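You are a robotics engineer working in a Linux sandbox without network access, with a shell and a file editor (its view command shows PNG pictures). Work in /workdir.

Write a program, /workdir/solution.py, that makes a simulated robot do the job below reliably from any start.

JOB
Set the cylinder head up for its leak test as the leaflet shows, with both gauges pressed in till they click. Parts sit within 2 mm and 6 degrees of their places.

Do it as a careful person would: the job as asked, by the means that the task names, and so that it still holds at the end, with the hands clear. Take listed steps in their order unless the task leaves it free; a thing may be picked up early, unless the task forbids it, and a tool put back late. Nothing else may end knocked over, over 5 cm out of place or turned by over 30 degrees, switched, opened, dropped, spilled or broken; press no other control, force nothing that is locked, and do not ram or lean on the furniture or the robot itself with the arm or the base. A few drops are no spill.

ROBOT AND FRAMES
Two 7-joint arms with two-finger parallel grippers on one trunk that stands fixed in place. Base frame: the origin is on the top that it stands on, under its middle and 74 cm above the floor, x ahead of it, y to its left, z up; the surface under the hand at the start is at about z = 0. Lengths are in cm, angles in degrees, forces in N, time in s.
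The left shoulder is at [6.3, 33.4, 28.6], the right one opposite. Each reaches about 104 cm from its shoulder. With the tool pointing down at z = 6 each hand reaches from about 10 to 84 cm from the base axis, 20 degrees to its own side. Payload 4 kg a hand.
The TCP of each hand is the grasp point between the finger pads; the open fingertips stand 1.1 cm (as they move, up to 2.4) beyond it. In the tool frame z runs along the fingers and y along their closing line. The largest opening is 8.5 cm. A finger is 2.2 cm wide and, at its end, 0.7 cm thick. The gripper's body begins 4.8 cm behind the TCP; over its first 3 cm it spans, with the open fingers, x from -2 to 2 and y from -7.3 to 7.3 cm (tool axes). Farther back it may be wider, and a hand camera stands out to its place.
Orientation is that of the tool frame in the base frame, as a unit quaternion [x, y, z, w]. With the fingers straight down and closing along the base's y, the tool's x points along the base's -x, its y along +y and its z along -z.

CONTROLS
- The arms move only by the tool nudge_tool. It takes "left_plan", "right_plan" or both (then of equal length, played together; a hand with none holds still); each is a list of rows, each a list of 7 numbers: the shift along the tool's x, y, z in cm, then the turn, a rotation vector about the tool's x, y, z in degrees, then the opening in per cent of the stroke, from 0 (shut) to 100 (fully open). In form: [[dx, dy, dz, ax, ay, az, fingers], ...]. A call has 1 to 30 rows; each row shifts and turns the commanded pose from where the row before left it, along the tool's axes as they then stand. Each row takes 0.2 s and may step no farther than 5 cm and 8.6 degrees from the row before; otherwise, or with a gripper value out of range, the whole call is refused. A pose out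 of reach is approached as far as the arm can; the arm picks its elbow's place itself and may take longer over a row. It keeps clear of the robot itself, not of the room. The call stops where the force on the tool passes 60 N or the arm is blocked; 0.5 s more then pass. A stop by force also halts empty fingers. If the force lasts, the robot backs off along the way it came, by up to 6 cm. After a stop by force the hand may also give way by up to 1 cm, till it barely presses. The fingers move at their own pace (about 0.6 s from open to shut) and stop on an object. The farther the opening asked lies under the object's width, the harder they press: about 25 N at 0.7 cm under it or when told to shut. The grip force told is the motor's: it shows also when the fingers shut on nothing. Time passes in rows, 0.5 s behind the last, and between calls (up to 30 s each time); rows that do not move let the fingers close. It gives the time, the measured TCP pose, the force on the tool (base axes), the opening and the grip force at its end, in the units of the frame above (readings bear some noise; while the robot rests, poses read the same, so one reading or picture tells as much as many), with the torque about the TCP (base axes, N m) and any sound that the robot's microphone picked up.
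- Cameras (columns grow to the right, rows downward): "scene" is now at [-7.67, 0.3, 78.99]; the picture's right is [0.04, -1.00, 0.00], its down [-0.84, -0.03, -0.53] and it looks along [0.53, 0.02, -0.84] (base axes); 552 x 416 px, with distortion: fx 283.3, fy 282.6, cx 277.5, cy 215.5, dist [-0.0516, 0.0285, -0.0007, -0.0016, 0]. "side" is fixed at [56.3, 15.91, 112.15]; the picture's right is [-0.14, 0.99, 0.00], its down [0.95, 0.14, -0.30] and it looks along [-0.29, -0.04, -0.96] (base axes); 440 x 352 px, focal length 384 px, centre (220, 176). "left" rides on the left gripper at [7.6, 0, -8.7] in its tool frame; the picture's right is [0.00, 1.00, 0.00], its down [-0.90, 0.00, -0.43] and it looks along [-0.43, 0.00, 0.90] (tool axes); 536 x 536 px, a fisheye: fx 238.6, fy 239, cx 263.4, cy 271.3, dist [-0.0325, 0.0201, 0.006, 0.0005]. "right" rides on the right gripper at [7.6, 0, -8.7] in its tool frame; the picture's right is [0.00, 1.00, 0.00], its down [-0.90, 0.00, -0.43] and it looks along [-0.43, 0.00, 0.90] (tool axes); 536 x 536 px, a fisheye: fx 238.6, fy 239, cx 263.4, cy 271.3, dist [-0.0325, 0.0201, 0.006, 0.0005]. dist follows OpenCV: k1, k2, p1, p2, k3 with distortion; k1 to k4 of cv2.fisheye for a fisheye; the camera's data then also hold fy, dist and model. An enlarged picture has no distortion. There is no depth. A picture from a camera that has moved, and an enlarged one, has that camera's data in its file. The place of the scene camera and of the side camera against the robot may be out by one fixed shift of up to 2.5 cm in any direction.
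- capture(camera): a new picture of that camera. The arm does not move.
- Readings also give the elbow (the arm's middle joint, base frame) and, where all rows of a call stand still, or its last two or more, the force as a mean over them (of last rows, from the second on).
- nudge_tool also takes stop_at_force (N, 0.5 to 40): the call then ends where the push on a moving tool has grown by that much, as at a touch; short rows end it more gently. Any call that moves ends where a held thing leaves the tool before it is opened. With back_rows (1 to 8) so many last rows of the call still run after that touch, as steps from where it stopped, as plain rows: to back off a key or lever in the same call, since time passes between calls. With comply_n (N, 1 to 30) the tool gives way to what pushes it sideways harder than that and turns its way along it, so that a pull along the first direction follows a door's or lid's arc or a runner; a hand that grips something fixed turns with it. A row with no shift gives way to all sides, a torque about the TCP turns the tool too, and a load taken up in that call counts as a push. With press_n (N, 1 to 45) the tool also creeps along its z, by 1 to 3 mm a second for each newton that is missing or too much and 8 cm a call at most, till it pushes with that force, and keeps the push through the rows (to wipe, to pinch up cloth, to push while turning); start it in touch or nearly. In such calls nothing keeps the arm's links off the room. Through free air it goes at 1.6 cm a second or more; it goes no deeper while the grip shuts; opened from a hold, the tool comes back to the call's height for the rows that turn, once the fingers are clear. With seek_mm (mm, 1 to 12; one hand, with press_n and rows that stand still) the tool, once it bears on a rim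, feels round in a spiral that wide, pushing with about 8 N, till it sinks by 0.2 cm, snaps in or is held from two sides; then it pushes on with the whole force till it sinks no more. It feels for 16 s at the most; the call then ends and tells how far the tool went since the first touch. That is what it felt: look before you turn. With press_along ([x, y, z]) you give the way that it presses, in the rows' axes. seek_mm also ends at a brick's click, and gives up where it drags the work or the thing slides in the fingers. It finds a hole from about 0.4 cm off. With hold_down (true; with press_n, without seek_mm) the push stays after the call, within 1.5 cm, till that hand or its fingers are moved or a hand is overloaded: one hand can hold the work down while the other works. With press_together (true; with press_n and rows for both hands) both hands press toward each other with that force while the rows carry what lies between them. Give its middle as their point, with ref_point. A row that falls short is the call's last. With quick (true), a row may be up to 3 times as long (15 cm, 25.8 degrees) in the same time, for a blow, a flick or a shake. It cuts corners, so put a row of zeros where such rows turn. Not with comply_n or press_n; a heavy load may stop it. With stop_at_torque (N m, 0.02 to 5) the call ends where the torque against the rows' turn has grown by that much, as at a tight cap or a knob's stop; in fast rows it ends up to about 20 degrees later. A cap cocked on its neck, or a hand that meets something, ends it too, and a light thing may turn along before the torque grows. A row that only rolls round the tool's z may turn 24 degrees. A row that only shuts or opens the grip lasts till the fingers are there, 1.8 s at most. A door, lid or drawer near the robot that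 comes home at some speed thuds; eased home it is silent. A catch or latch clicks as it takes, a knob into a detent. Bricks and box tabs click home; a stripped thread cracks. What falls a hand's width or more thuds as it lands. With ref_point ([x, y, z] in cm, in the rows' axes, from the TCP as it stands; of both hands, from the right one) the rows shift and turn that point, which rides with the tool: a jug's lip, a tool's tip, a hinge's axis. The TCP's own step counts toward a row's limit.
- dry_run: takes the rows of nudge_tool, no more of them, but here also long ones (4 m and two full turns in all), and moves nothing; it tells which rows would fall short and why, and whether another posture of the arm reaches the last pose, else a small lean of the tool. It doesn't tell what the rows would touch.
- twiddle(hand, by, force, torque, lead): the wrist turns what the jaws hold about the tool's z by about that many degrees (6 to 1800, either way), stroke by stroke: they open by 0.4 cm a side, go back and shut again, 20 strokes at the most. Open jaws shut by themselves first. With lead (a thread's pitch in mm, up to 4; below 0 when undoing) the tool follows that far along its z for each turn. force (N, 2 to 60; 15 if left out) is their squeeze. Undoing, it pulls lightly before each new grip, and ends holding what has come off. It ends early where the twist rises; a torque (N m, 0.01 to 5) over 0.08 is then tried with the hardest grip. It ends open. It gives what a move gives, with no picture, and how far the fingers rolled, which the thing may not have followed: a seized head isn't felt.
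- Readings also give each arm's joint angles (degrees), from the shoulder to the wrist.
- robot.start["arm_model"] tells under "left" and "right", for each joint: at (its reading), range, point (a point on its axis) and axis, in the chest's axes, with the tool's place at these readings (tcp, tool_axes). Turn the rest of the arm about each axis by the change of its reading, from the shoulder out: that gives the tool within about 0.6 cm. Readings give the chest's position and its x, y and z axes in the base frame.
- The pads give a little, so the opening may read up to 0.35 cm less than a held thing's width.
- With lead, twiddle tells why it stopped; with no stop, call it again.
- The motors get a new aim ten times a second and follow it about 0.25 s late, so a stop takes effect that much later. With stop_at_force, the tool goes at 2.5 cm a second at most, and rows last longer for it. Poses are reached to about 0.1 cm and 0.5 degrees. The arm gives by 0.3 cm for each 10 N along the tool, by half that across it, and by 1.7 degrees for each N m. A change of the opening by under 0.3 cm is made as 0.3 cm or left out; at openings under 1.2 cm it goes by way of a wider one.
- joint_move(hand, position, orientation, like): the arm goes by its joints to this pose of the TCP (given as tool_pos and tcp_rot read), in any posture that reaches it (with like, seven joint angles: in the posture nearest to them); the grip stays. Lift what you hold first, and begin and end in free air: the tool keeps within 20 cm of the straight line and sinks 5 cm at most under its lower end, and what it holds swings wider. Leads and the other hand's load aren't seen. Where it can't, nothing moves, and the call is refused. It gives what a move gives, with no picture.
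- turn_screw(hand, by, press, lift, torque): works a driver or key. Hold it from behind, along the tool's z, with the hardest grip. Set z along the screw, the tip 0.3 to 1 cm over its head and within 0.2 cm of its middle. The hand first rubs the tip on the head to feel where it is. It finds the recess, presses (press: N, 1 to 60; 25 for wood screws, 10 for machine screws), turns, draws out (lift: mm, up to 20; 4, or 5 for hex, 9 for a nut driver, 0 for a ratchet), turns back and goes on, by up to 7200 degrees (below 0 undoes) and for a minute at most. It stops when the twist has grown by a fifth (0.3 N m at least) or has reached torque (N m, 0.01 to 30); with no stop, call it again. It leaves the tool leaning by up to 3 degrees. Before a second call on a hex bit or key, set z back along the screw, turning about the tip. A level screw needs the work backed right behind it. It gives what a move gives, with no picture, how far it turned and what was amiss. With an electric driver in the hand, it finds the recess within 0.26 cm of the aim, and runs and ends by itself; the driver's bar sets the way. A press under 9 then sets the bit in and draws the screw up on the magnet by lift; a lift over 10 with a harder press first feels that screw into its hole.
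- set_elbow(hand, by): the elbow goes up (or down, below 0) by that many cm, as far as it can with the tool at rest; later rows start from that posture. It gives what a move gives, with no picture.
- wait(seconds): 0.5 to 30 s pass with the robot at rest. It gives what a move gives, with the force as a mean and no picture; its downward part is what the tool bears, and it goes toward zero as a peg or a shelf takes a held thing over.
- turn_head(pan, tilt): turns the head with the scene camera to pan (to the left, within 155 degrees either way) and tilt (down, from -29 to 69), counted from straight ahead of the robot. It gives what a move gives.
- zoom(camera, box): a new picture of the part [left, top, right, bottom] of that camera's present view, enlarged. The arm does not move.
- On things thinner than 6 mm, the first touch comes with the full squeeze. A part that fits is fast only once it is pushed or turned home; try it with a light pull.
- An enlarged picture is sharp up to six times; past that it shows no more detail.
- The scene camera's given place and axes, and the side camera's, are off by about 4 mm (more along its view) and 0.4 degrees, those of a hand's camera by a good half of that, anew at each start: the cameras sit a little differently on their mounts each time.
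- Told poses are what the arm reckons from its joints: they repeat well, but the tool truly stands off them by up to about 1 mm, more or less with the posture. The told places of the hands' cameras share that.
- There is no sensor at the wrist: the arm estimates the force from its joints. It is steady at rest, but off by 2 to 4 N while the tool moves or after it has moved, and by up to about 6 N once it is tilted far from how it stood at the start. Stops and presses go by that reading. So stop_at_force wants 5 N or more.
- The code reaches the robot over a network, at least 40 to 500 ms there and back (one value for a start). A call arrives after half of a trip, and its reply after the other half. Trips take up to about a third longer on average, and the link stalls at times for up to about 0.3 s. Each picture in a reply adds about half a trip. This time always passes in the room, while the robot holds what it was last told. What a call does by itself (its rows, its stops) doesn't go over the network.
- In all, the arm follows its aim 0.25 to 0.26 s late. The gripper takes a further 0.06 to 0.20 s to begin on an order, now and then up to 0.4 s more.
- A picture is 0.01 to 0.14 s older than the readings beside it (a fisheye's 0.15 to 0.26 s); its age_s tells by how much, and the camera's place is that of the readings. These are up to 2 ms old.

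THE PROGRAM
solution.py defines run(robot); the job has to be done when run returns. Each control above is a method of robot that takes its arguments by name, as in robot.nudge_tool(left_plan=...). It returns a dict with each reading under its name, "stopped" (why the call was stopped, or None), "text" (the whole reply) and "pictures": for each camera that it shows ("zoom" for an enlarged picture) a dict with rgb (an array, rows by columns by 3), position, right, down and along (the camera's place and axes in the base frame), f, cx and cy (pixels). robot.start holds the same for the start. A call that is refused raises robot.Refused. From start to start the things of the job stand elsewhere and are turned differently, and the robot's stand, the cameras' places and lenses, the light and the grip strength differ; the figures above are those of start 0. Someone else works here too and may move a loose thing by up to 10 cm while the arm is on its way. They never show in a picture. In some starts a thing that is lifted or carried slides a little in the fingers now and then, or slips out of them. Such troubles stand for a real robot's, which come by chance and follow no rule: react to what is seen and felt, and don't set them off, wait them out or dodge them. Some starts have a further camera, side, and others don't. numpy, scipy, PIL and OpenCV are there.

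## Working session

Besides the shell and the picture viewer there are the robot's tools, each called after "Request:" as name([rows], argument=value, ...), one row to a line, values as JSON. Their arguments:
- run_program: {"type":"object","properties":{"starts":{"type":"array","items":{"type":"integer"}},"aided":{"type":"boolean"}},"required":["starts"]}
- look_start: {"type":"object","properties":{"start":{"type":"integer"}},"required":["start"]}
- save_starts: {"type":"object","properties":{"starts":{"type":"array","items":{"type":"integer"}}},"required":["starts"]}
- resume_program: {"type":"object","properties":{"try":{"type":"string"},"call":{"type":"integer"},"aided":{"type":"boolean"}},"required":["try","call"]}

Start 0 reads:
time: 0.0
left_tool_pos: [49.16, 39.62, 29.09]
left_tcp_rot: [0.0, 1.0, 0.0, 0.0]
left_ft_force: [0.0, 0.0, 0.0]
left_wrist_torque: [0.0, 0.0, 0.0]
left_opening: 8.5
left_finger_force: 0.1
left_joint angles: [33.3, 27.5, 65.5, 88.6, -25.2, 80.2, -145.9]
left_elbow: [23.2, 22.79, 65.72]
right_tool_pos: [37.58, -2.16, 39.34]
right_tcp_rot: [0.0, 1.0, 0.0, 0.0]
right_ft_force: [0.0, 0.0, 0.0]
right_wrist_torque: [0.0, 0.0, 0.0]
right_opening: 8.5
right_finger_force: 0.0
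right_joint angles: [43.6, 17.6, -0.9, 69.4, 0.3, 92.9, 135.6]
right_elbow: [15.61, -24.6, 68.7]
chest position: [0.01, -0.02, 28.59]
chest axes: [[1.0, -0.0004, 0.0], [0.0004, 1.0, 0.0], [0.0, 0.0, 1.0]]
head pan, tilt: [2.0, 57.7]
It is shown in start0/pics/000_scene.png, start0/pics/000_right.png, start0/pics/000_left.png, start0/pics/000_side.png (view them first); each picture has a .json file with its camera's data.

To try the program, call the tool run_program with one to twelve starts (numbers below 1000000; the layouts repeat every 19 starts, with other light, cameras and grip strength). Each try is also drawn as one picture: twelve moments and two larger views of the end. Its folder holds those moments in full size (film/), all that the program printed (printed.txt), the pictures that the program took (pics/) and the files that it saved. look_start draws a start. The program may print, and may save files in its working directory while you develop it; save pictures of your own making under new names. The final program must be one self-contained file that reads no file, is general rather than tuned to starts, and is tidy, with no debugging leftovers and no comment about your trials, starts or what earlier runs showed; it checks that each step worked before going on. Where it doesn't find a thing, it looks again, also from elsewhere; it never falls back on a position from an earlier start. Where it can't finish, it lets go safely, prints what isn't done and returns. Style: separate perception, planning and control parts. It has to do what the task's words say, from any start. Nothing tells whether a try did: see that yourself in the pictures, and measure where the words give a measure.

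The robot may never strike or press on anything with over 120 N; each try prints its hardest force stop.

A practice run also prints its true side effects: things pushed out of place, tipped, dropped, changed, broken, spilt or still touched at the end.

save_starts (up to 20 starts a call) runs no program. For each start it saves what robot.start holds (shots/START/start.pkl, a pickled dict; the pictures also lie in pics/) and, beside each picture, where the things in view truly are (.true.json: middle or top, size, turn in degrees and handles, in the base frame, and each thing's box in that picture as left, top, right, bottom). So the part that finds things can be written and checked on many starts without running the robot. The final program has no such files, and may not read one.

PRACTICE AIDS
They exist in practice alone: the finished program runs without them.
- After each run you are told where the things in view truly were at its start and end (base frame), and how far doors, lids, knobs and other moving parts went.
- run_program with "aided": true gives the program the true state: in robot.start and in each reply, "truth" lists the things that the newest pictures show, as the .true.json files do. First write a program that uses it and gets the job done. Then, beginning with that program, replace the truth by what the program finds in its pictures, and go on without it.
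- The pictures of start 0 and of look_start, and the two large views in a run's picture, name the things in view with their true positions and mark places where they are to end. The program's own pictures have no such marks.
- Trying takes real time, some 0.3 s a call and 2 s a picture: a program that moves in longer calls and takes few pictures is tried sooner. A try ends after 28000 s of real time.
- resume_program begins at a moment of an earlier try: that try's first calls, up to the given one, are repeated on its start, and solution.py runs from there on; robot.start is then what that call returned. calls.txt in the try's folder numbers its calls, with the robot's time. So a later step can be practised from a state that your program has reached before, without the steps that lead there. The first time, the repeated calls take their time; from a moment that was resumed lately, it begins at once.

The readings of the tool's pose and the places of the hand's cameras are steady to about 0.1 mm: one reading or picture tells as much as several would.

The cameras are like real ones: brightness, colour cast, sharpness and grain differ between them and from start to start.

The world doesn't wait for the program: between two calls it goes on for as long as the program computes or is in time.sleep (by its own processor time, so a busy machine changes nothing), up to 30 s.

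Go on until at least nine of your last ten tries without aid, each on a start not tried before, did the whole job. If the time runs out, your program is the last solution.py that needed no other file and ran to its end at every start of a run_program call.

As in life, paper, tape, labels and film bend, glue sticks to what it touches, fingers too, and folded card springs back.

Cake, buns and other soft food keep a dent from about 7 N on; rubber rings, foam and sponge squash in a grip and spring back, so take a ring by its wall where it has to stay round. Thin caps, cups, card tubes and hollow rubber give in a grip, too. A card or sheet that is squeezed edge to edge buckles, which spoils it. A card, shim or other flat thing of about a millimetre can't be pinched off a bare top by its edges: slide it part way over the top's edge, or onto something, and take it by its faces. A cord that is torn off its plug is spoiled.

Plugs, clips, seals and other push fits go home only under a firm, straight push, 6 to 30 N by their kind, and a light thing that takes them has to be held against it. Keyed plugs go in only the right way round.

```bash
cd /workdir; ls -laR . | head -50; cat start0/pics/*.json | head -150; nproc; free -g; python3 -c "import cv2, scipy, numpy; print(cv2.__version__, scipy.__version__, numpy.__version__)"
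```

```text
.:
total 16
drwxr-xr-x  4 agent agent 4096 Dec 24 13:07 .
drwxr-xr-x 22 root  root  4096 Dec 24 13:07 ..
drwxr-xr-x  2 agent agent 4096 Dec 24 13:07 pics
drwxr-xr-x  3 agent agent 4096 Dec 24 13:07 start0

./pics:
total 8
drwxr-xr-x 2 agent agent 4096 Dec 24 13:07 .
drwxr-xr-x 4 agent agent 4096 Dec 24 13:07 ..

./start0:
total 12
drwxr-xr-x 3 agent agent 4096 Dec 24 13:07 .
drwxr-xr-x 4 agent agent 4096 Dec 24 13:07 ..
drwxr-xr-x 2 agent agent 4096 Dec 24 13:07 pics

./start0/pics:
total 1260
drwxr-xr-x 2 agent agent   4096 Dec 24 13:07 .
drwxr-xr-x 3 agent agent   4096 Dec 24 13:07 ..
-rw-r--r-- 1 agent agent    266 Jan  1  1970 000_left.json
-rw-r--r-- 1 agent agent 319357 Jan  1  1970 000_left.png
-rw-r--r-- 1 agent agent    265 Jan  1  1970 000_right.json
-rw-r--r-- 1 agent agent 373632 Jan  1  1970 000_right.png
-rw-r--r-- 1 agent agent    271 Jan  1  1970 000_scene.json
-rw-r--r-- 1 agent agent 319421 Jan  1  1970 000_scene.png
-rw-r--r-- 1 agent agent    194 Jan  1  1970 000_side.json
-rw-r--r-- 1 agent agent 249772 Jan  1  1970 000_side.png
{"position": [41.62, 39.56, 37.8], "right": [0.0003, 1.0, 0.0002], "down": [0.9023, -0.0003, 0.4311], "along": [0.4311, 0.0001, -0.9023], "f": 238.6, "cx": 263.4, "cy": 271.3, "fy": 239.0, "dist": [-0.0325, 0.0201, 0.006, 0.0005], "model": "fisheye", "age_s": 0.173}{"position": [30.01, -2.18, 48.0], "right": [0.0008, 1.0, 0.0006], "down": [0.9026, -0.001, 0.4306], "along": [0.4306, 0.0002, -0.9026], "f": 238.6, "cx": 263.4, "cy": 271.3, "fy": 239.0, "dist": [-0.0325, 0.0201, 0.006, 0.0005], "model": "fisheye", "age_s": 0.177}{"position": [-7.67, 0.3, 78.99], "right": [0.035, -0.9994, 0.0], "down": [-0.8445, -0.0295, -0.5347], "along": [0.5344, 0.0187, -0.845], "f": 283.3, "cx": 277.5, "cy": 215.5, "fy": 282.6, "dist":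 [-0.0516, 0.0285, -0.0007, -0.0016, 0], "model": "radial", "age_s": 0.029}{"position": [56.3, 15.91, 112.15], "right": [-0.1444, 0.9895, 0.0], "down": [0.9453, 0.138, -0.2955], "along": [-0.2924, -0.0427, -0.9554], "f": 383.6, "cx": 220.0, "cy": 176.0, "age_s": 0.088}2
               total        used        free      shared  buff/cache   available
Mem:               3           0           3           0           0           3
Swap:              0           0           0
4.12.0 1.16.1 2.3.5
```

View /workdir/start0/pics/000_scene.png

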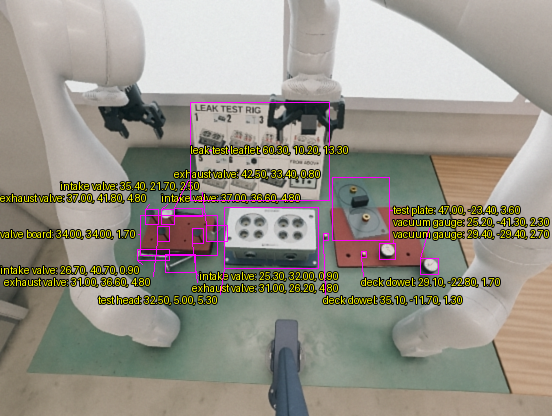

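View /workdir/start0/pics/000_right.png

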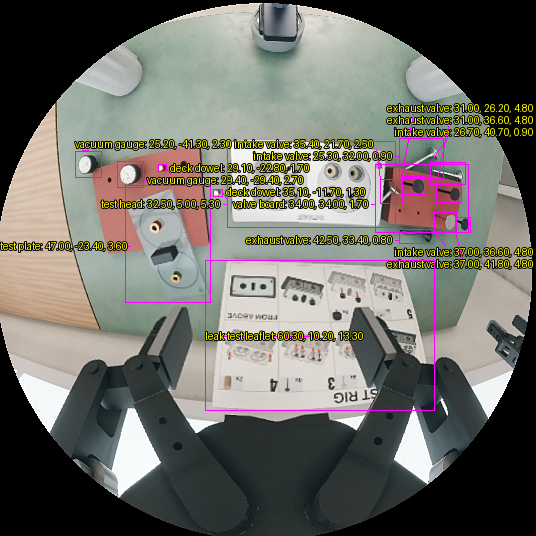

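View /workdir/start0/pics/000_left.png

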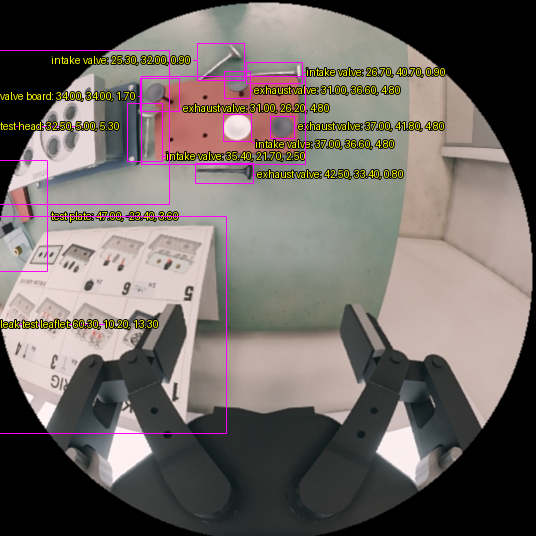

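View /workdir/start0/pics/000_side.png

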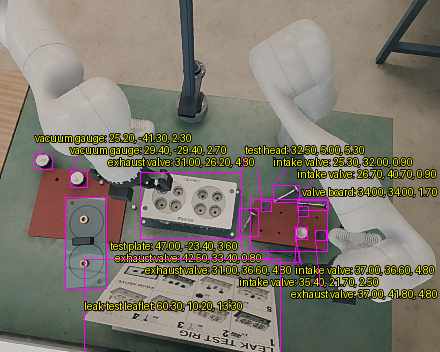

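Request:
save_starts(starts=[0,1,2,3,4,5,6,7,8,9,10,11,12,13,14,15,16,17,18])

```text
shots/0: start.pkl, pics/000_scene.true.json, pics/000_right.true.json, pics/000_left.true.json, pics/000_side.true.json
shots/1: start.pkl, pics/000_scene.true.json, pics/000_right.true.json, pics/000_left.true.json, pics/000_side.true.json
shots/2: start.pkl, pics/000_scene.true.json, pics/000_right.true.json, pics/000_left.true.json, pics/000_side.true.json
shots/3: start.pkl, pics/000_scene.true.json, pics/000_right.true.json, pics/000_left.true.json, pics/000_side.true.json
shots/4: start.pkl, pics/000_scene.true.json, pics/000_right.true.json, pics/000_left.true.json, pics/000_side.true.json
shots/5: start.pkl, pics/000_scene.true.json, pics/000_right.true.json, pics/000_left.true.json, pics/000_side.true.json
shots/6: start.pkl, pics/000_scene.true.json, pics/000_right.true.json, pics/000_left.true.json, pics/000_side.true.json
shots/7: start.pkl, pics/000_scene.true.json, pics/000_right.true.json, pics/000_left.true.json, pics/000_side.true.json
shots/8: start.pkl, pics/000_scene.true.json, pics/000_right.true.json, pics/000_left.true.json, pics/000_side.true.json
shots/9: start.pkl, pics/000_scene.true.json, pics/000_right.true.json, pics/000_left.true.json, pics/000_side.true.json
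shots/10: start.pkl, pics/000_scene.true.json, pics/000_right.true.json, pics/000_left.true.json, pics/000_side.true.json
shots/11: start.pkl, pics/000_scene.true.json, pics/000_right.true.json, pics/000_left.true.json, pics/000_side.true.json
shots/12: start.pkl, pics/000_scene.true.json, pics/000_right.true.json, pics/000_left.true.json, pics/000_side.true.json
shots/13: start.pkl, pics/000_scene.true.json, pics/000_right.true.json, pics/000_left.true.json, pics/000_side.true.json
shots/14: start.pkl, pics/000_scene.true.json, pics/000_right.true.json, pics/000_left.true.json, pics/000_side.true.json
shots/15: start.pkl, pics/000_scene.true.json, pics/000_right.true.json, pics/000_left.true.json, pics/000_side.true.json
shots/16: start.pkl, pics/000_scene.true.json, pics/000_right.true.json, pics/000_left.true.json, pics/000_side.true.json
shots/17: start.pkl, pics/000_scene.true.json, pics/000_right.true.json, pics/000_left.true.json, pics/000_side.true.json
shots/18: start.pkl, pics/000_scene.true.json, pics/000_right.true.json, pics/000_left.true.json, pics/000_side.true.json
```

```bash
cd /workdir; ls shots/0 shots/0/pics; cat shots/0/pics/000_scene.true.json; echo; python3 -c "
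import pickle
d=pickle.load(open('shots/0/start.pkl','rb'))
for k,v in d.items():
    if k=='pictures':
        for c,p in v.items(): print(c,{a:(b.shape if hasattr(b,'shape') else b) for a,b in p.items()})
    else: print(k,repr(v))
"
```

```text
shots/0:
pics
start.pkl

shots/0/pics:
000_left.json
000_left.png
000_left.true.json
000_right.json
000_right.png
000_right.true.json
000_scene.json
000_scene.png
000_scene.true.json
000_side.json
000_side.png
000_side.true.json
{"time_s": 0.0, "things": [{"name": "intake valve", "centre": [26.7, 40.7, 0.9], "size": [3.2, 3.2, 8.8], "yaw": -180.0, "tilt": 81, "foot_top_z": [-1.5, 3.4], "box": [137, 249, 169, 260]}, {"name": "intake valve", "centre": [37.0, 36.6, 4.8], "size": [3.2, 3.2, 8.8], "yaw": -90.0, "tilt": 0, "foot_top_z": [0.4, 9.2], "box": [161, 209, 174, 224]}, {"name": "intake valve", "centre": [25.3, 32.0, 0.9], "size": [3.2, 3.2, 8.8], "yaw": -135.0, "tilt": 81, "foot_top_z": [-2.0, 3.8], "box": [165, 254, 195, 272]}, {"name": "intake valve", "centre": [35.4, 21.7, 2.5], "size": [3.2, 3.2, 8.8], "yaw": -110.0, "tilt": 58, "foot_top_z": [-1.3, 6.4], "box": [206, 225, 227, 241]}, {"name": "exhaust valve", "centre": [37.0, 41.8, 4.8], "size": [2.7, 2.7, 8.8], "yaw": -90.0, "tilt": 0, "foot_top_z": [0.4, 9.2], "box": [145, 209, 158, 224]}, {"name": "exhaust valve", "centre": [31.0, 36.6, 4.8], "size": [2.7, 2.7, 8.8], "yaw": -90.0, "tilt": 0, "foot_top_z": [0.4, 9.2], "box": [157, 226, 169, 241]}, {"name": "exhaust valve", "centre": [42.5, 33.4, 0.8], "size": [2.7, 2.7, 8.8], "yaw": 175.0, "tilt": 83, "foot_top_z": [-1.3, 2.9], "box": [174, 208, 202, 216]}, {"name": "exhaust valve", "centre": [31.0, 26.2, 4.8], "size": [2.7, 2.7, 8.8], "yaw": -90.0, "tilt": 0, "foot_top_z": [0.4, 9.2], "box": [192, 228, 203, 243]}, {"name":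 "deck dowel", "centre": [29.1, -22.8, 1.7], "size": [1.2, 1.2, 2.6], "yaw": -45.0, "tilt": 0, "foot_top_z": [0.4, 3.0], "box": [361, 251, 366, 257]}, {"name": "deck dowel", "centre": [35.1, -11.7, 1.3], "size": [1.2, 1.2, 2.6], "yaw": 124.0, "tilt": 0, "foot_top_z": [0.0, 2.6], "box": [323, 233, 328, 240]}, {"name": "test plate", "centre": [47.0, -23.4, 3.6], "size": [25.2, 11.2, 4.5], "yaw": -168.0, "tilt": 6, "foot_top_z": [0.0, 7.2], "box": [332, 177, 389, 240]}, {"name": "vacuum gauge", "centre": [29.4, -29.4, 2.7], "size": [4.2, 4.2, 4.6], "yaw": -87.0, "tilt": 0, "foot_top_z": [0.4, 5.0], "box": [379, 243, 395, 259]}, {"name": "vacuum gauge", "centre": [25.2, -41.3, 2.3], "size": [4.2, 4.2, 4.6], "yaw": -4.0, "tilt": 0, "foot_top_z": [0.0, 4.6], "box": [420, 258, 438, 274]}, {"name": "valve board", "centre": [34.0, 34.0, 1.7], "size": [21.0, 12.0, 3.4], "yaw": -90.0, "tilt": 0, "foot_top_z": [0.0, 3.4], "box": [140, 215, 217, 255]}, {"name": "test head", "centre": [32.5, 5.0, 5.3], "size": [28.0, 15.0, 10.6], "yaw": -90.0, "tilt": 0, "foot_top_z": [0.0, 10.6], "box": [224, 207, 318, 268]}, {"name": "leak test leaflet", "centre": [60.3, 10.2, 13.3], "size": [42.0, 19.3, 26.5], "yaw": -92.0, "tilt": 0, "foot_top_z": [0.0, 26.5], "box": [190, 102, 329, 200]}]}
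stopped None
text 'time: 0.0\nleft_tool_pos: [49.16, 39.62, 29.09]\nleft_tcp_rot: [0.0, 1.0, 0.0, 0.0]\nleft_ft_force: [0.0, 0.0, 0.0]\nleft_wrist_torque: [0.0, 0.0, 0.0]\nleft_opening: 8.5\nleft_finger_force: 0.1\nleft_joint angles: [33.3, 27.5, 65.5, 88.6, -25.2, 80.2, -145.9]\nleft_elbow: [23.2, 22.79, 65.72]\nright_tool_pos: [37.58, -2.16, 39.34]\nright_tcp_rot: [0.0, 1.0, 0.0, 0.0]\nright_ft_force: [0.0, 0.0, 0.0]\nright_wrist_torque: [0.0, 0.0, 0.0]\nright_opening: 8.5\nright_finger_force: 0.0\nright_joint angles: [43.6, 17.6, -0.9, 69.4, 0.3, 92.9, 135.6]\nright_elbow: [15.61, -24.6, 68.7]\nchest position: [0.01, -0.02, 28.59]\nchest axes: [[1.0, -0.0004, 0.0], [0.0004, 1.0, 0.0], [0.0, 0.0, 1.0]]\nhead pan, tilt: [2.0, 57.7]'
time 0.0
left_tool_pos [49.16, 39.62, 29.09]
left_tcp_rot [0.0, 1.0, 0.0, 0.0]
left_ft_force [0.0, 0.0, 0.0]
left_wrist_torque [0.0, 0.0, 0.0]
left_opening 8.5
left_finger_force 0.1
left_joint angles [33.3, 27.5, 65.5, 88.6, -25.2, 80.2, -145.9]
left_elbow [23.2, 22.79, 65.72]
right_tool_pos [37.58, -2.16, 39.34]
right_tcp_rot [0.0, 1.0, 0.0, 0.0]
right_ft_force [0.0, 0.0, 0.0]
right_wrist_torque [0.0, 0.0, 0.0]
right_opening 8.5
right_finger_force 0.0
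right_joint angles [43.6, 17.6, -0.9, 69.4, 0.3, 92.9, 135.6]
right_elbow [15.61, -24.6, 68.7]
chest position [0.01, -0.02, 28.59]
chest axes [[1.0, -0.0004, 0.0], [0.0004, 1.0, 0.0], [0.0, 0.0, 1.0]]
head pan, tilt [2.0, 57.7]
scene {'position': (3,), 'right': (3,), 'down': (3,), 'along': (3,), 'f': 283.3, 'cx': 277.5, 'cy': 215.5, 'fy': 282.6, 'dist': (5,), 'model': 'radial', 'age_s': 0.029, 'rgb': (416, 552, 3)}
right {'position': (3,), 'right': (3,), 'down': (3,), 'along': (3,), 'f': 238.6, 'cx': 263.4, 'cy': 271.3, 'fy': 239.0, 'dist': (4,), 'model': 'fisheye', 'age_s': 0.177, 'rgb': (536, 536, 3)}
left {'position': (3,), 'right': (3,), 'down': (3,), 'along': (3,), 'f': 238.6, 'cx': 263.4, 'cy': 271.3, 'fy': 239.0, 'dist': (4,), 'model': 'fisheye', 'age_s': 0.173, 'rgb': (536, 536, 3)}
side {'position': (3,), 'right': (3,), 'down': (3,), 'along': (3,), 'f': 383.6, 'cx': 220.0, 'cy': 176.0, 'age_s': 0.088, 'rgb': (352, 440, 3)}
arm_model {'left': {'at': [33.28, 27.46, 65.46, 88.63, -25.23, 80.16, -145.93], 'range': [[-175.0, 175.0], [-126.0, 126.0], [-175.0, 175.0], [2.0, 145.0], [-175.0, 175.0], [-117.0, 117.0], [-175.0, 175.0]], 'point': [[6.0, 33.0, -12.83], [6.29, 33.45, 0.0], [14.76, 28.66, 18.67], [23.15, 22.83, 37.07], [40.45, 33.84, 33.25], [49.11, 39.67, 31.45], [49.13, 39.65, 14.71]], 'axis': [[0.0, 0.0, -1.0], [0.5487, 0.836, 0.0], [0.3856, -0.253, 0.8873], [-0.4469, 0.7901, 0.4195], [0.8162, 0.5521, -0.1703], [-0.5604, 0.8283, -0.0006], [0.0009, -0.0001, -1.0]], 'slides': [False, False, False, False, False, False, False], 'tcp': [49.14, 39.65, 0.5], 'tool_axes': [[-1.0, -0.0001, -0.0009], [-0.0001, 1.0, -0.0001], [0.0009, -0.0001, -1.0]]}, 'right': {'at': [43.58, 17.63, -0.86, 69.45, 0.27, 92.9, 135.58], 'range': [[-175.0, 175.0], [-126.0, 126.0], [-175.0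, 175.0], [2.0, 145.0], [-175.0, 175.0], [-117.0, 117.0], [-175.0, 175.0]], 'point': [[6.0, -33.0, -12.83], [6.37, -33.39, 0.0], [11.42, -29.46, 20.05], [15.59, -24.61, 40.11], [30.02, -9.59, 41.18], [37.57, -2.18, 41.72], [37.56, -2.16, 24.97]], 'axis': [[0.0, 0.0, 1.0], [-0.6894, 0.7244, 0.0], [-0.2193, -0.2087, -0.9531], [-0.6997, 0.7144, 0.0046], [-0.7136, -0.6987, -0.0511], [-0.6996, 0.7146, -0.0001], [-0.0005, -0.0004, 1.0]], 'slides': [False, False, False, False, False, False, False], 'tcp': [37.57, -2.16, 10.77], 'tool_axes': [[-1.0, 0.0004, -0.0005], [0.0004, 1.0, 0.0004], [0.0005, 0.0004, -1.0]]}}
```

```bash
cd /workdir; cat > solution.py <<'EOF'
import numpy as np
from PIL import Image
def run(robot):
    print(robot.start.get('truth'))
    r = robot.nudge_tool(right_plan=[[0,-5,0,0,0,0,100]]*6)
    print(r['text']); print(r['pictures'].keys())
    r = robot.zoom(camera='scene', box=[185,95,335,205])
    print(r['text']); print({k:v for k,v in r['pictures']['zoom'].items() if k!='rgb'}, r['pictures']['zoom']['rgb'].shape)
    for b in ([185,98,265,158],[255,98,335,158],[185,145,265,205],[255,145,335,205],[215,195,330,275],[130,195,235,280],[325,170,445,280]):
        r = robot.zoom(camera='scene', box=b)
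    print(r.get('truth'))
EOF
```

```text
(no output)
```

Request:
run_program(starts=[0], aided=true)

```text
start 0: the program ran to its end; ended at 8 s after 9 calls; force stops 0; side effects: none; picture: runs/002_start0/film.png
truly, at the start (base frame, cm): intake valve middle [26.7, 40.7, 0.9], turned -180.0 degrees; intake valve middle [37.0, 36.6, 4.8], turned -90.0 degrees; intake valve middle [25.3, 32.0, 0.9], turned -135.0 degrees; intake valve middle [35.4, 21.7, 2.5], turned -110.0 degrees; exhaust valve middle [37.0, 41.8, 4.8], turned -90.0 degrees; exhaust valve middle [31.0, 36.6, 4.8], turned -90.0 degrees; exhaust valve middle [42.5, 33.4, 0.8], turned 175.0 degrees; exhaust valve middle [31.0, 26.2, 4.8], turned -90.0 degrees; deck dowel middle [29.1, -22.8, 1.7], turned -45.0 degrees; deck dowel middle [35.1, -11.7, 1.3], turned 124.0 degrees; test plate middle [47.0, -23.4, 3.6], turned -168.0 degrees; vacuum gauge middle [29.4, -29.4, 2.7], turned -87.0 degrees; vacuum gauge middle [25.2, -41.3, 2.3], turned -4.0 degrees; valve board middle [34.0, 34.0, 1.7], turned -90.0 degrees; test head middle [32.5, 5.0, 5.3], turned -90.0 degrees; leak test leaflet middle [60.3, 10.2, 13.3], turned -92.0 degrees
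truly, at the end (base frame, cm): intake valve middle [26.7, 40.7, 0.9], turned -180.0 degrees; intake valve middle [37.0, 36.6, 4.8], turned -90.0 degrees; intake valve middle [25.3, 32.0, 0.9], turned -135.0 degrees; intake valve middle [35.4, 21.7, 2.5], turned -110.0 degrees; exhaust valve middle [37.0, 41.8, 4.8], turned -90.0 degrees; exhaust valve middle [31.0, 36.6, 4.8], turned -90.0 degrees; exhaust valve middle [42.5, 33.4, 0.8], turned 175.0 degrees; exhaust valve middle [31.0, 26.2, 4.8], turned -90.0 degrees; deck dowel middle [29.1, -22.8, 1.7], turned -45.0 degrees; deck dowel middle [35.1, -11.7, 1.3], turned 124.0 degrees; test plate middle [47.0, -23.4, 3.6], turned -168.0 degrees; vacuum gauge middle [29.4, -29.4, 2.7], turned -87.0 degrees; vacuum gauge middle [25.2, -41.3, 2.3], turned -4.0 degrees; valve board middle [34.0, 34.0, 1.7], turned -90.0 degrees; leak test leaflet middle [60.3, 10.2, 13.3], turned -92.0 degrees; gauge board middle [36.3, -28.0, 0.7], turned -87.0 degrees
0], [0.0001, 1.0, 0.0], [0.0, 0.0, 1.0]]
head pan, tilt: [2.0, 57.7]
dict_keys([])
3.64 times; it has an f, cx and cy of its own
{'position': array([-7.68,  0.29, 78.99]), 'right': array([ 0.0353, -0.9994,  0.    ]), 'down': array([-0.8445, -0.0298, -0.5347]), 'along': array([ 0.5344,  0.0189, -0.845 ]), 'f': 1031.6, 'cx': 340.1, 'cy': 449.8, 'age_s': 0.05} (417, 552, 3)
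[{'name': 'intake valve', 'centre': [26.7, 40.7, 0.9], 'size': [3.2, 3.2, 8.8], 'yaw': -180.0, 'tilt': 81, 'foot_top_z': [-1.5, 3.4]}, {'name': 'intake valve', 'centre': [37.0, 36.6, 4.8], 'size': [3.2, 3.2, 8.8], 'yaw': -90.0, 'tilt': 0, 'foot_top_z': [0.4, 9.2]}, {'name': 'intake valve', 'centre': [25.3, 32.0, 0.9], 'size': [3.2, 3.2, 8.8], 'yaw': -135.0, 'tilt': 81, 'foot_top_z': [-2.0, 3.8]}, {'name': 'intake valve', 'centre': [35.4, 21.7, 2.5], 'size': [3.2, 3.2, 8.8], 'yaw': -110.0, 'tilt': 58, 'foot_top_z': [-1.3, 6.4]}, {'name': 'exhaust valve', 'centre': [37.0, 41.8, 4.8], 'size': [2.7, 2.7, 8.8], 'yaw': -90.0, 'tilt': 0, 'foot_top_z': [0.4, 9.2]}, {'name': 'exhaust valve', 'centre': [31.0, 36.6, 4.8], 'size': [2.7, 2.7, 8.8], 'yaw': -90.0, 'tilt': 0, 'foot_top_z': [0.4, 9.2]}, {'name': 'exhaust valve', 'centre': [42.5, 33.4, 0.8], 'size': [2.7, 2.7, 8.8], 'yaw': 175.0, 'tilt': 83, 'foot_top_z': [-1.3, 2.9]}, {'name': 'exhaust valve', 'centre': [31.0, 26.2, 4.8], 'size': [2.7, 2.7, 8.8], 'yaw': -90.0, 'tilt': 0, 'foot_top_z': [0.4, 9.2]}, {'name': 'deck dowel', 'centre': [29.1, -22.8, 1.7], 'size': [1.2, 1.2, 2.6], 'yaw': -45.0, 'tilt': 0, 'foot_top_z': [0.4, 3.0]}, {'name': 'deck dowel', 'centre': [35.1, -11.7, 1.3], 'size': [1.2, 1.2, 2.6], 'yaw': 124.0, 'tilt': 0, 'foot_top_z': [0.0, 2.6]}, {'name': 'test plate', 'centre': [47.0, -23.4, 3.6], 'size': [25.2, 11.2, 4.5], 'yaw': -168.0, 'tilt': 6, 'foot_top_z': [0.0, 7.2]}, {'name': 'vacuum gauge', 'centre': [29.4, -29.4, 2.7], 'size': [4.2, 4.2, 4.6], 'yaw': -87.0, 'tilt': 0, 'foot_top_z': [0.4, 5.0]}, {'name': 'vacuum gauge', 'centre': [25.2, -41.3, 2.3], 'size': [4.2, 4.2, 4.6], 'yaw': -4.0, 'tilt': 0, 'foot_top_z': [0.0, 4.6]}, {'name': 'valve board', 'centre': [34.0, 34.0, 1.7], 'size': [21.0, 12.0, 3.4], 'yaw':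 -90.0, 'tilt': 0, 'foot_top_z': [0.0, 3.4]}, {'name': 'leak test leaflet', 'centre': [60.3, 10.2, 13.3], 'size': [42.0, 19.3, 26.5], 'yaw': -92.0, 'tilt': 0, 'foot_top_z': [0.0, 26.5]}, {'name': 'gauge board', 'centre': [36.3, -28.0, 0.7], 'size': [27.0, 21.0, 1.4], 'yaw': -87.0, 'tilt': 0, 'foot_top_z': [0.0, 1.4]}]
```

```bash
cd /workdir; ls -R runs/002_start0; cat runs/002_start0/calls.txt; cat runs/002_start0/printed.txt | cut -c1-400
```

```text
runs/002_start0:
calls.txt
film
film.png
pics
printed.txt
solution.py

runs/002_start0/film:
00_0s.png
01_0s.png
02_0s.png
03_5s.png
04_5s.png
05_5s.png
06_5s.png
07_5s.png
08_5s.png
09_8s.png
10_8s.png
11_8s.png

runs/002_start0/pics:
000_left.json
000_left.png
000_right.json
000_right.png
000_scene.json
000_scene.png
000_side.json
000_side.png
002_zoom.json
002_zoom.png
003_zoom.json
003_zoom.png
005_zoom.json
005_zoom.png
006_zoom.json
006_zoom.png
007_zoom.json
007_zoom.png
008_zoom.json
008_zoom.png
009_zoom.json
009_zoom.png
010_zoom.json
010_zoom.png
1 4.6 s nudge_tool
2 4.8 s zoom
3 5.2 s zoom
4 5.5 s zoom
5 5.9 s zoom
6 6.3 s zoom
7 6.6 s zoom
8 7.0 s zoom
9 7.3 s zoom
[{'name': 'intake valve', 'centre': [26.7, 40.7, 0.9], 'size': [3.2, 3.2, 8.8], 'yaw': -180.0, 'tilt': 81, 'foot_top_z': [-1.5, 3.4]}, {'name': 'intake valve', 'centre': [37.0, 36.6, 4.8], 'size': [3.2, 3.2, 8.8], 'yaw': -90.0, 'tilt': 0, 'foot_top_z': [0.4, 9.2]}, {'name': 'intake valve', 'centre': [25.3, 32.0, 0.9], 'size': [3.2, 3.2, 8.8], 'yaw': -135.0, 'tilt': 81, 'foot_top_z': [-2.0, 3.8]}, 
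time: 4.6
left_tool_pos: [49.15, 39.6, 29.08]
left_tcp_rot: [0.0, 1.0, 0.0, 0.0]
left_ft_force: [2.0, 0.9, 0.3]
left_wrist_torque: [-0.11, 0.34, -0.01]
left_opening: 8.5
left_finger_force: 0.1
left_joint angles: [33.3, 27.5, 65.4, 88.6, -25.2, 80.2, -145.9]
left_elbow: [23.21, 22.8, 65.62]
right_tool_pos: [37.51, -32.18, 39.31]
right_tcp_rot: [0.001, 1.0, 0.002, 0.0]
right_ft_force: [0.7, 0.8, 0.5]
right_wrist_torque: [0.07, 0.24, 0.0]
right_opening: 8.5
right_finger_force: 0.1
right_joint angles: [-65.0, 29.3, -104.9, 89.2, 28.4, 97.9, 142.2]
right_elbow: [13.31, -51.68, 65.6]
right joints allow a turn about the tool's z of: [350.0, -60.0]
chest position: [0.01, -0.02, 28.59]
chest axes: [[1.0, -0.0001, 0.0], [0.0001, 1.0, 0.0], [0.0, 0.0, 1.0]]
head pan, tilt: [2.0, 57.7]
dict_keys([])
3.64 times; it has an f, cx and cy of its own
{'position': array([-7.68,  0.29, 78.99]), 'right': array([ 0.0353, -0.9994,  0.    ]), 'down': array([-0.8445, -0.0298, -0.5347]), 'along': array([ 0.5344,  0.0189, -0.845 ]), 'f': 1031.6, 'cx': 340.1, 'cy': 449.8, 'age_s': 0.05} (417, 552, 3)
[{'name': 'intake valve', 'centre': [26.7, 40.7, 0.9], 'size': [3.2, 3.2, 8.8], 'yaw': -180.0, 'tilt': 81, 'foot_top_z': [-1.5, 3.4]}, {'name': 'intake valve', 'centre': [37.0, 36.6, 4.8], 'size': [3.2, 3.2, 8.8], 'yaw': -90.0, 'tilt': 0, 'foot_top_z': [0.4, 9.2]}, {'name': 'intake valve', 'centre': [25.3, 32.0, 0.9], 'size': [3.2, 3.2, 8.8], 'yaw': -135.0, 'tilt': 81, 'foot_top_z': [-2.0, 3.8]}, 
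```

View /workdir/runs/002_start0/pics/002_zoom.png

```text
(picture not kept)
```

```bash
cd /workdir; mkdir -p tmp; cat > mont.py <<'EOF'
import sys
from PIL import Image
def mont(files,out,cols=2,scale=1.0):
    ims=[Image.open(f).convert('RGB') if isinstance(f,str) else Image.fromarray(f) for f in files]
    if scale!=1: ims=[i.resize((int(i.width*scale),int(i.height*scale)),Image.LANCZOS) for i in ims]
    w=max(i.width for i in ims);h=max(i.height for i in ims)
    rows=(len(ims)+cols-1)//cols
    M=Image.new('RGB',(w*cols,h*rows))
    for k,i in enumerate(ims): M.paste(i,((k%cols)*w,(k//cols)*h))
    M.save(out)
if __name__=='__main__':
    mont(sys.argv[4:],sys.argv[1],int(sys.argv[2]),float(sys.argv[3]))
EOF
P=runs/002_start0/pics; python3 mont.py tmp/a.png 2 1.3 $P/003_zoom.png $P/005_zoom.png $P/006_zoom.png $P/007_zoom.png;  python3 mont.py tmp/b.png 2 1.3 $P/008_zoom.png $P/009_zoom.png $P/010_zoom.png
```

```text
(no output)
```

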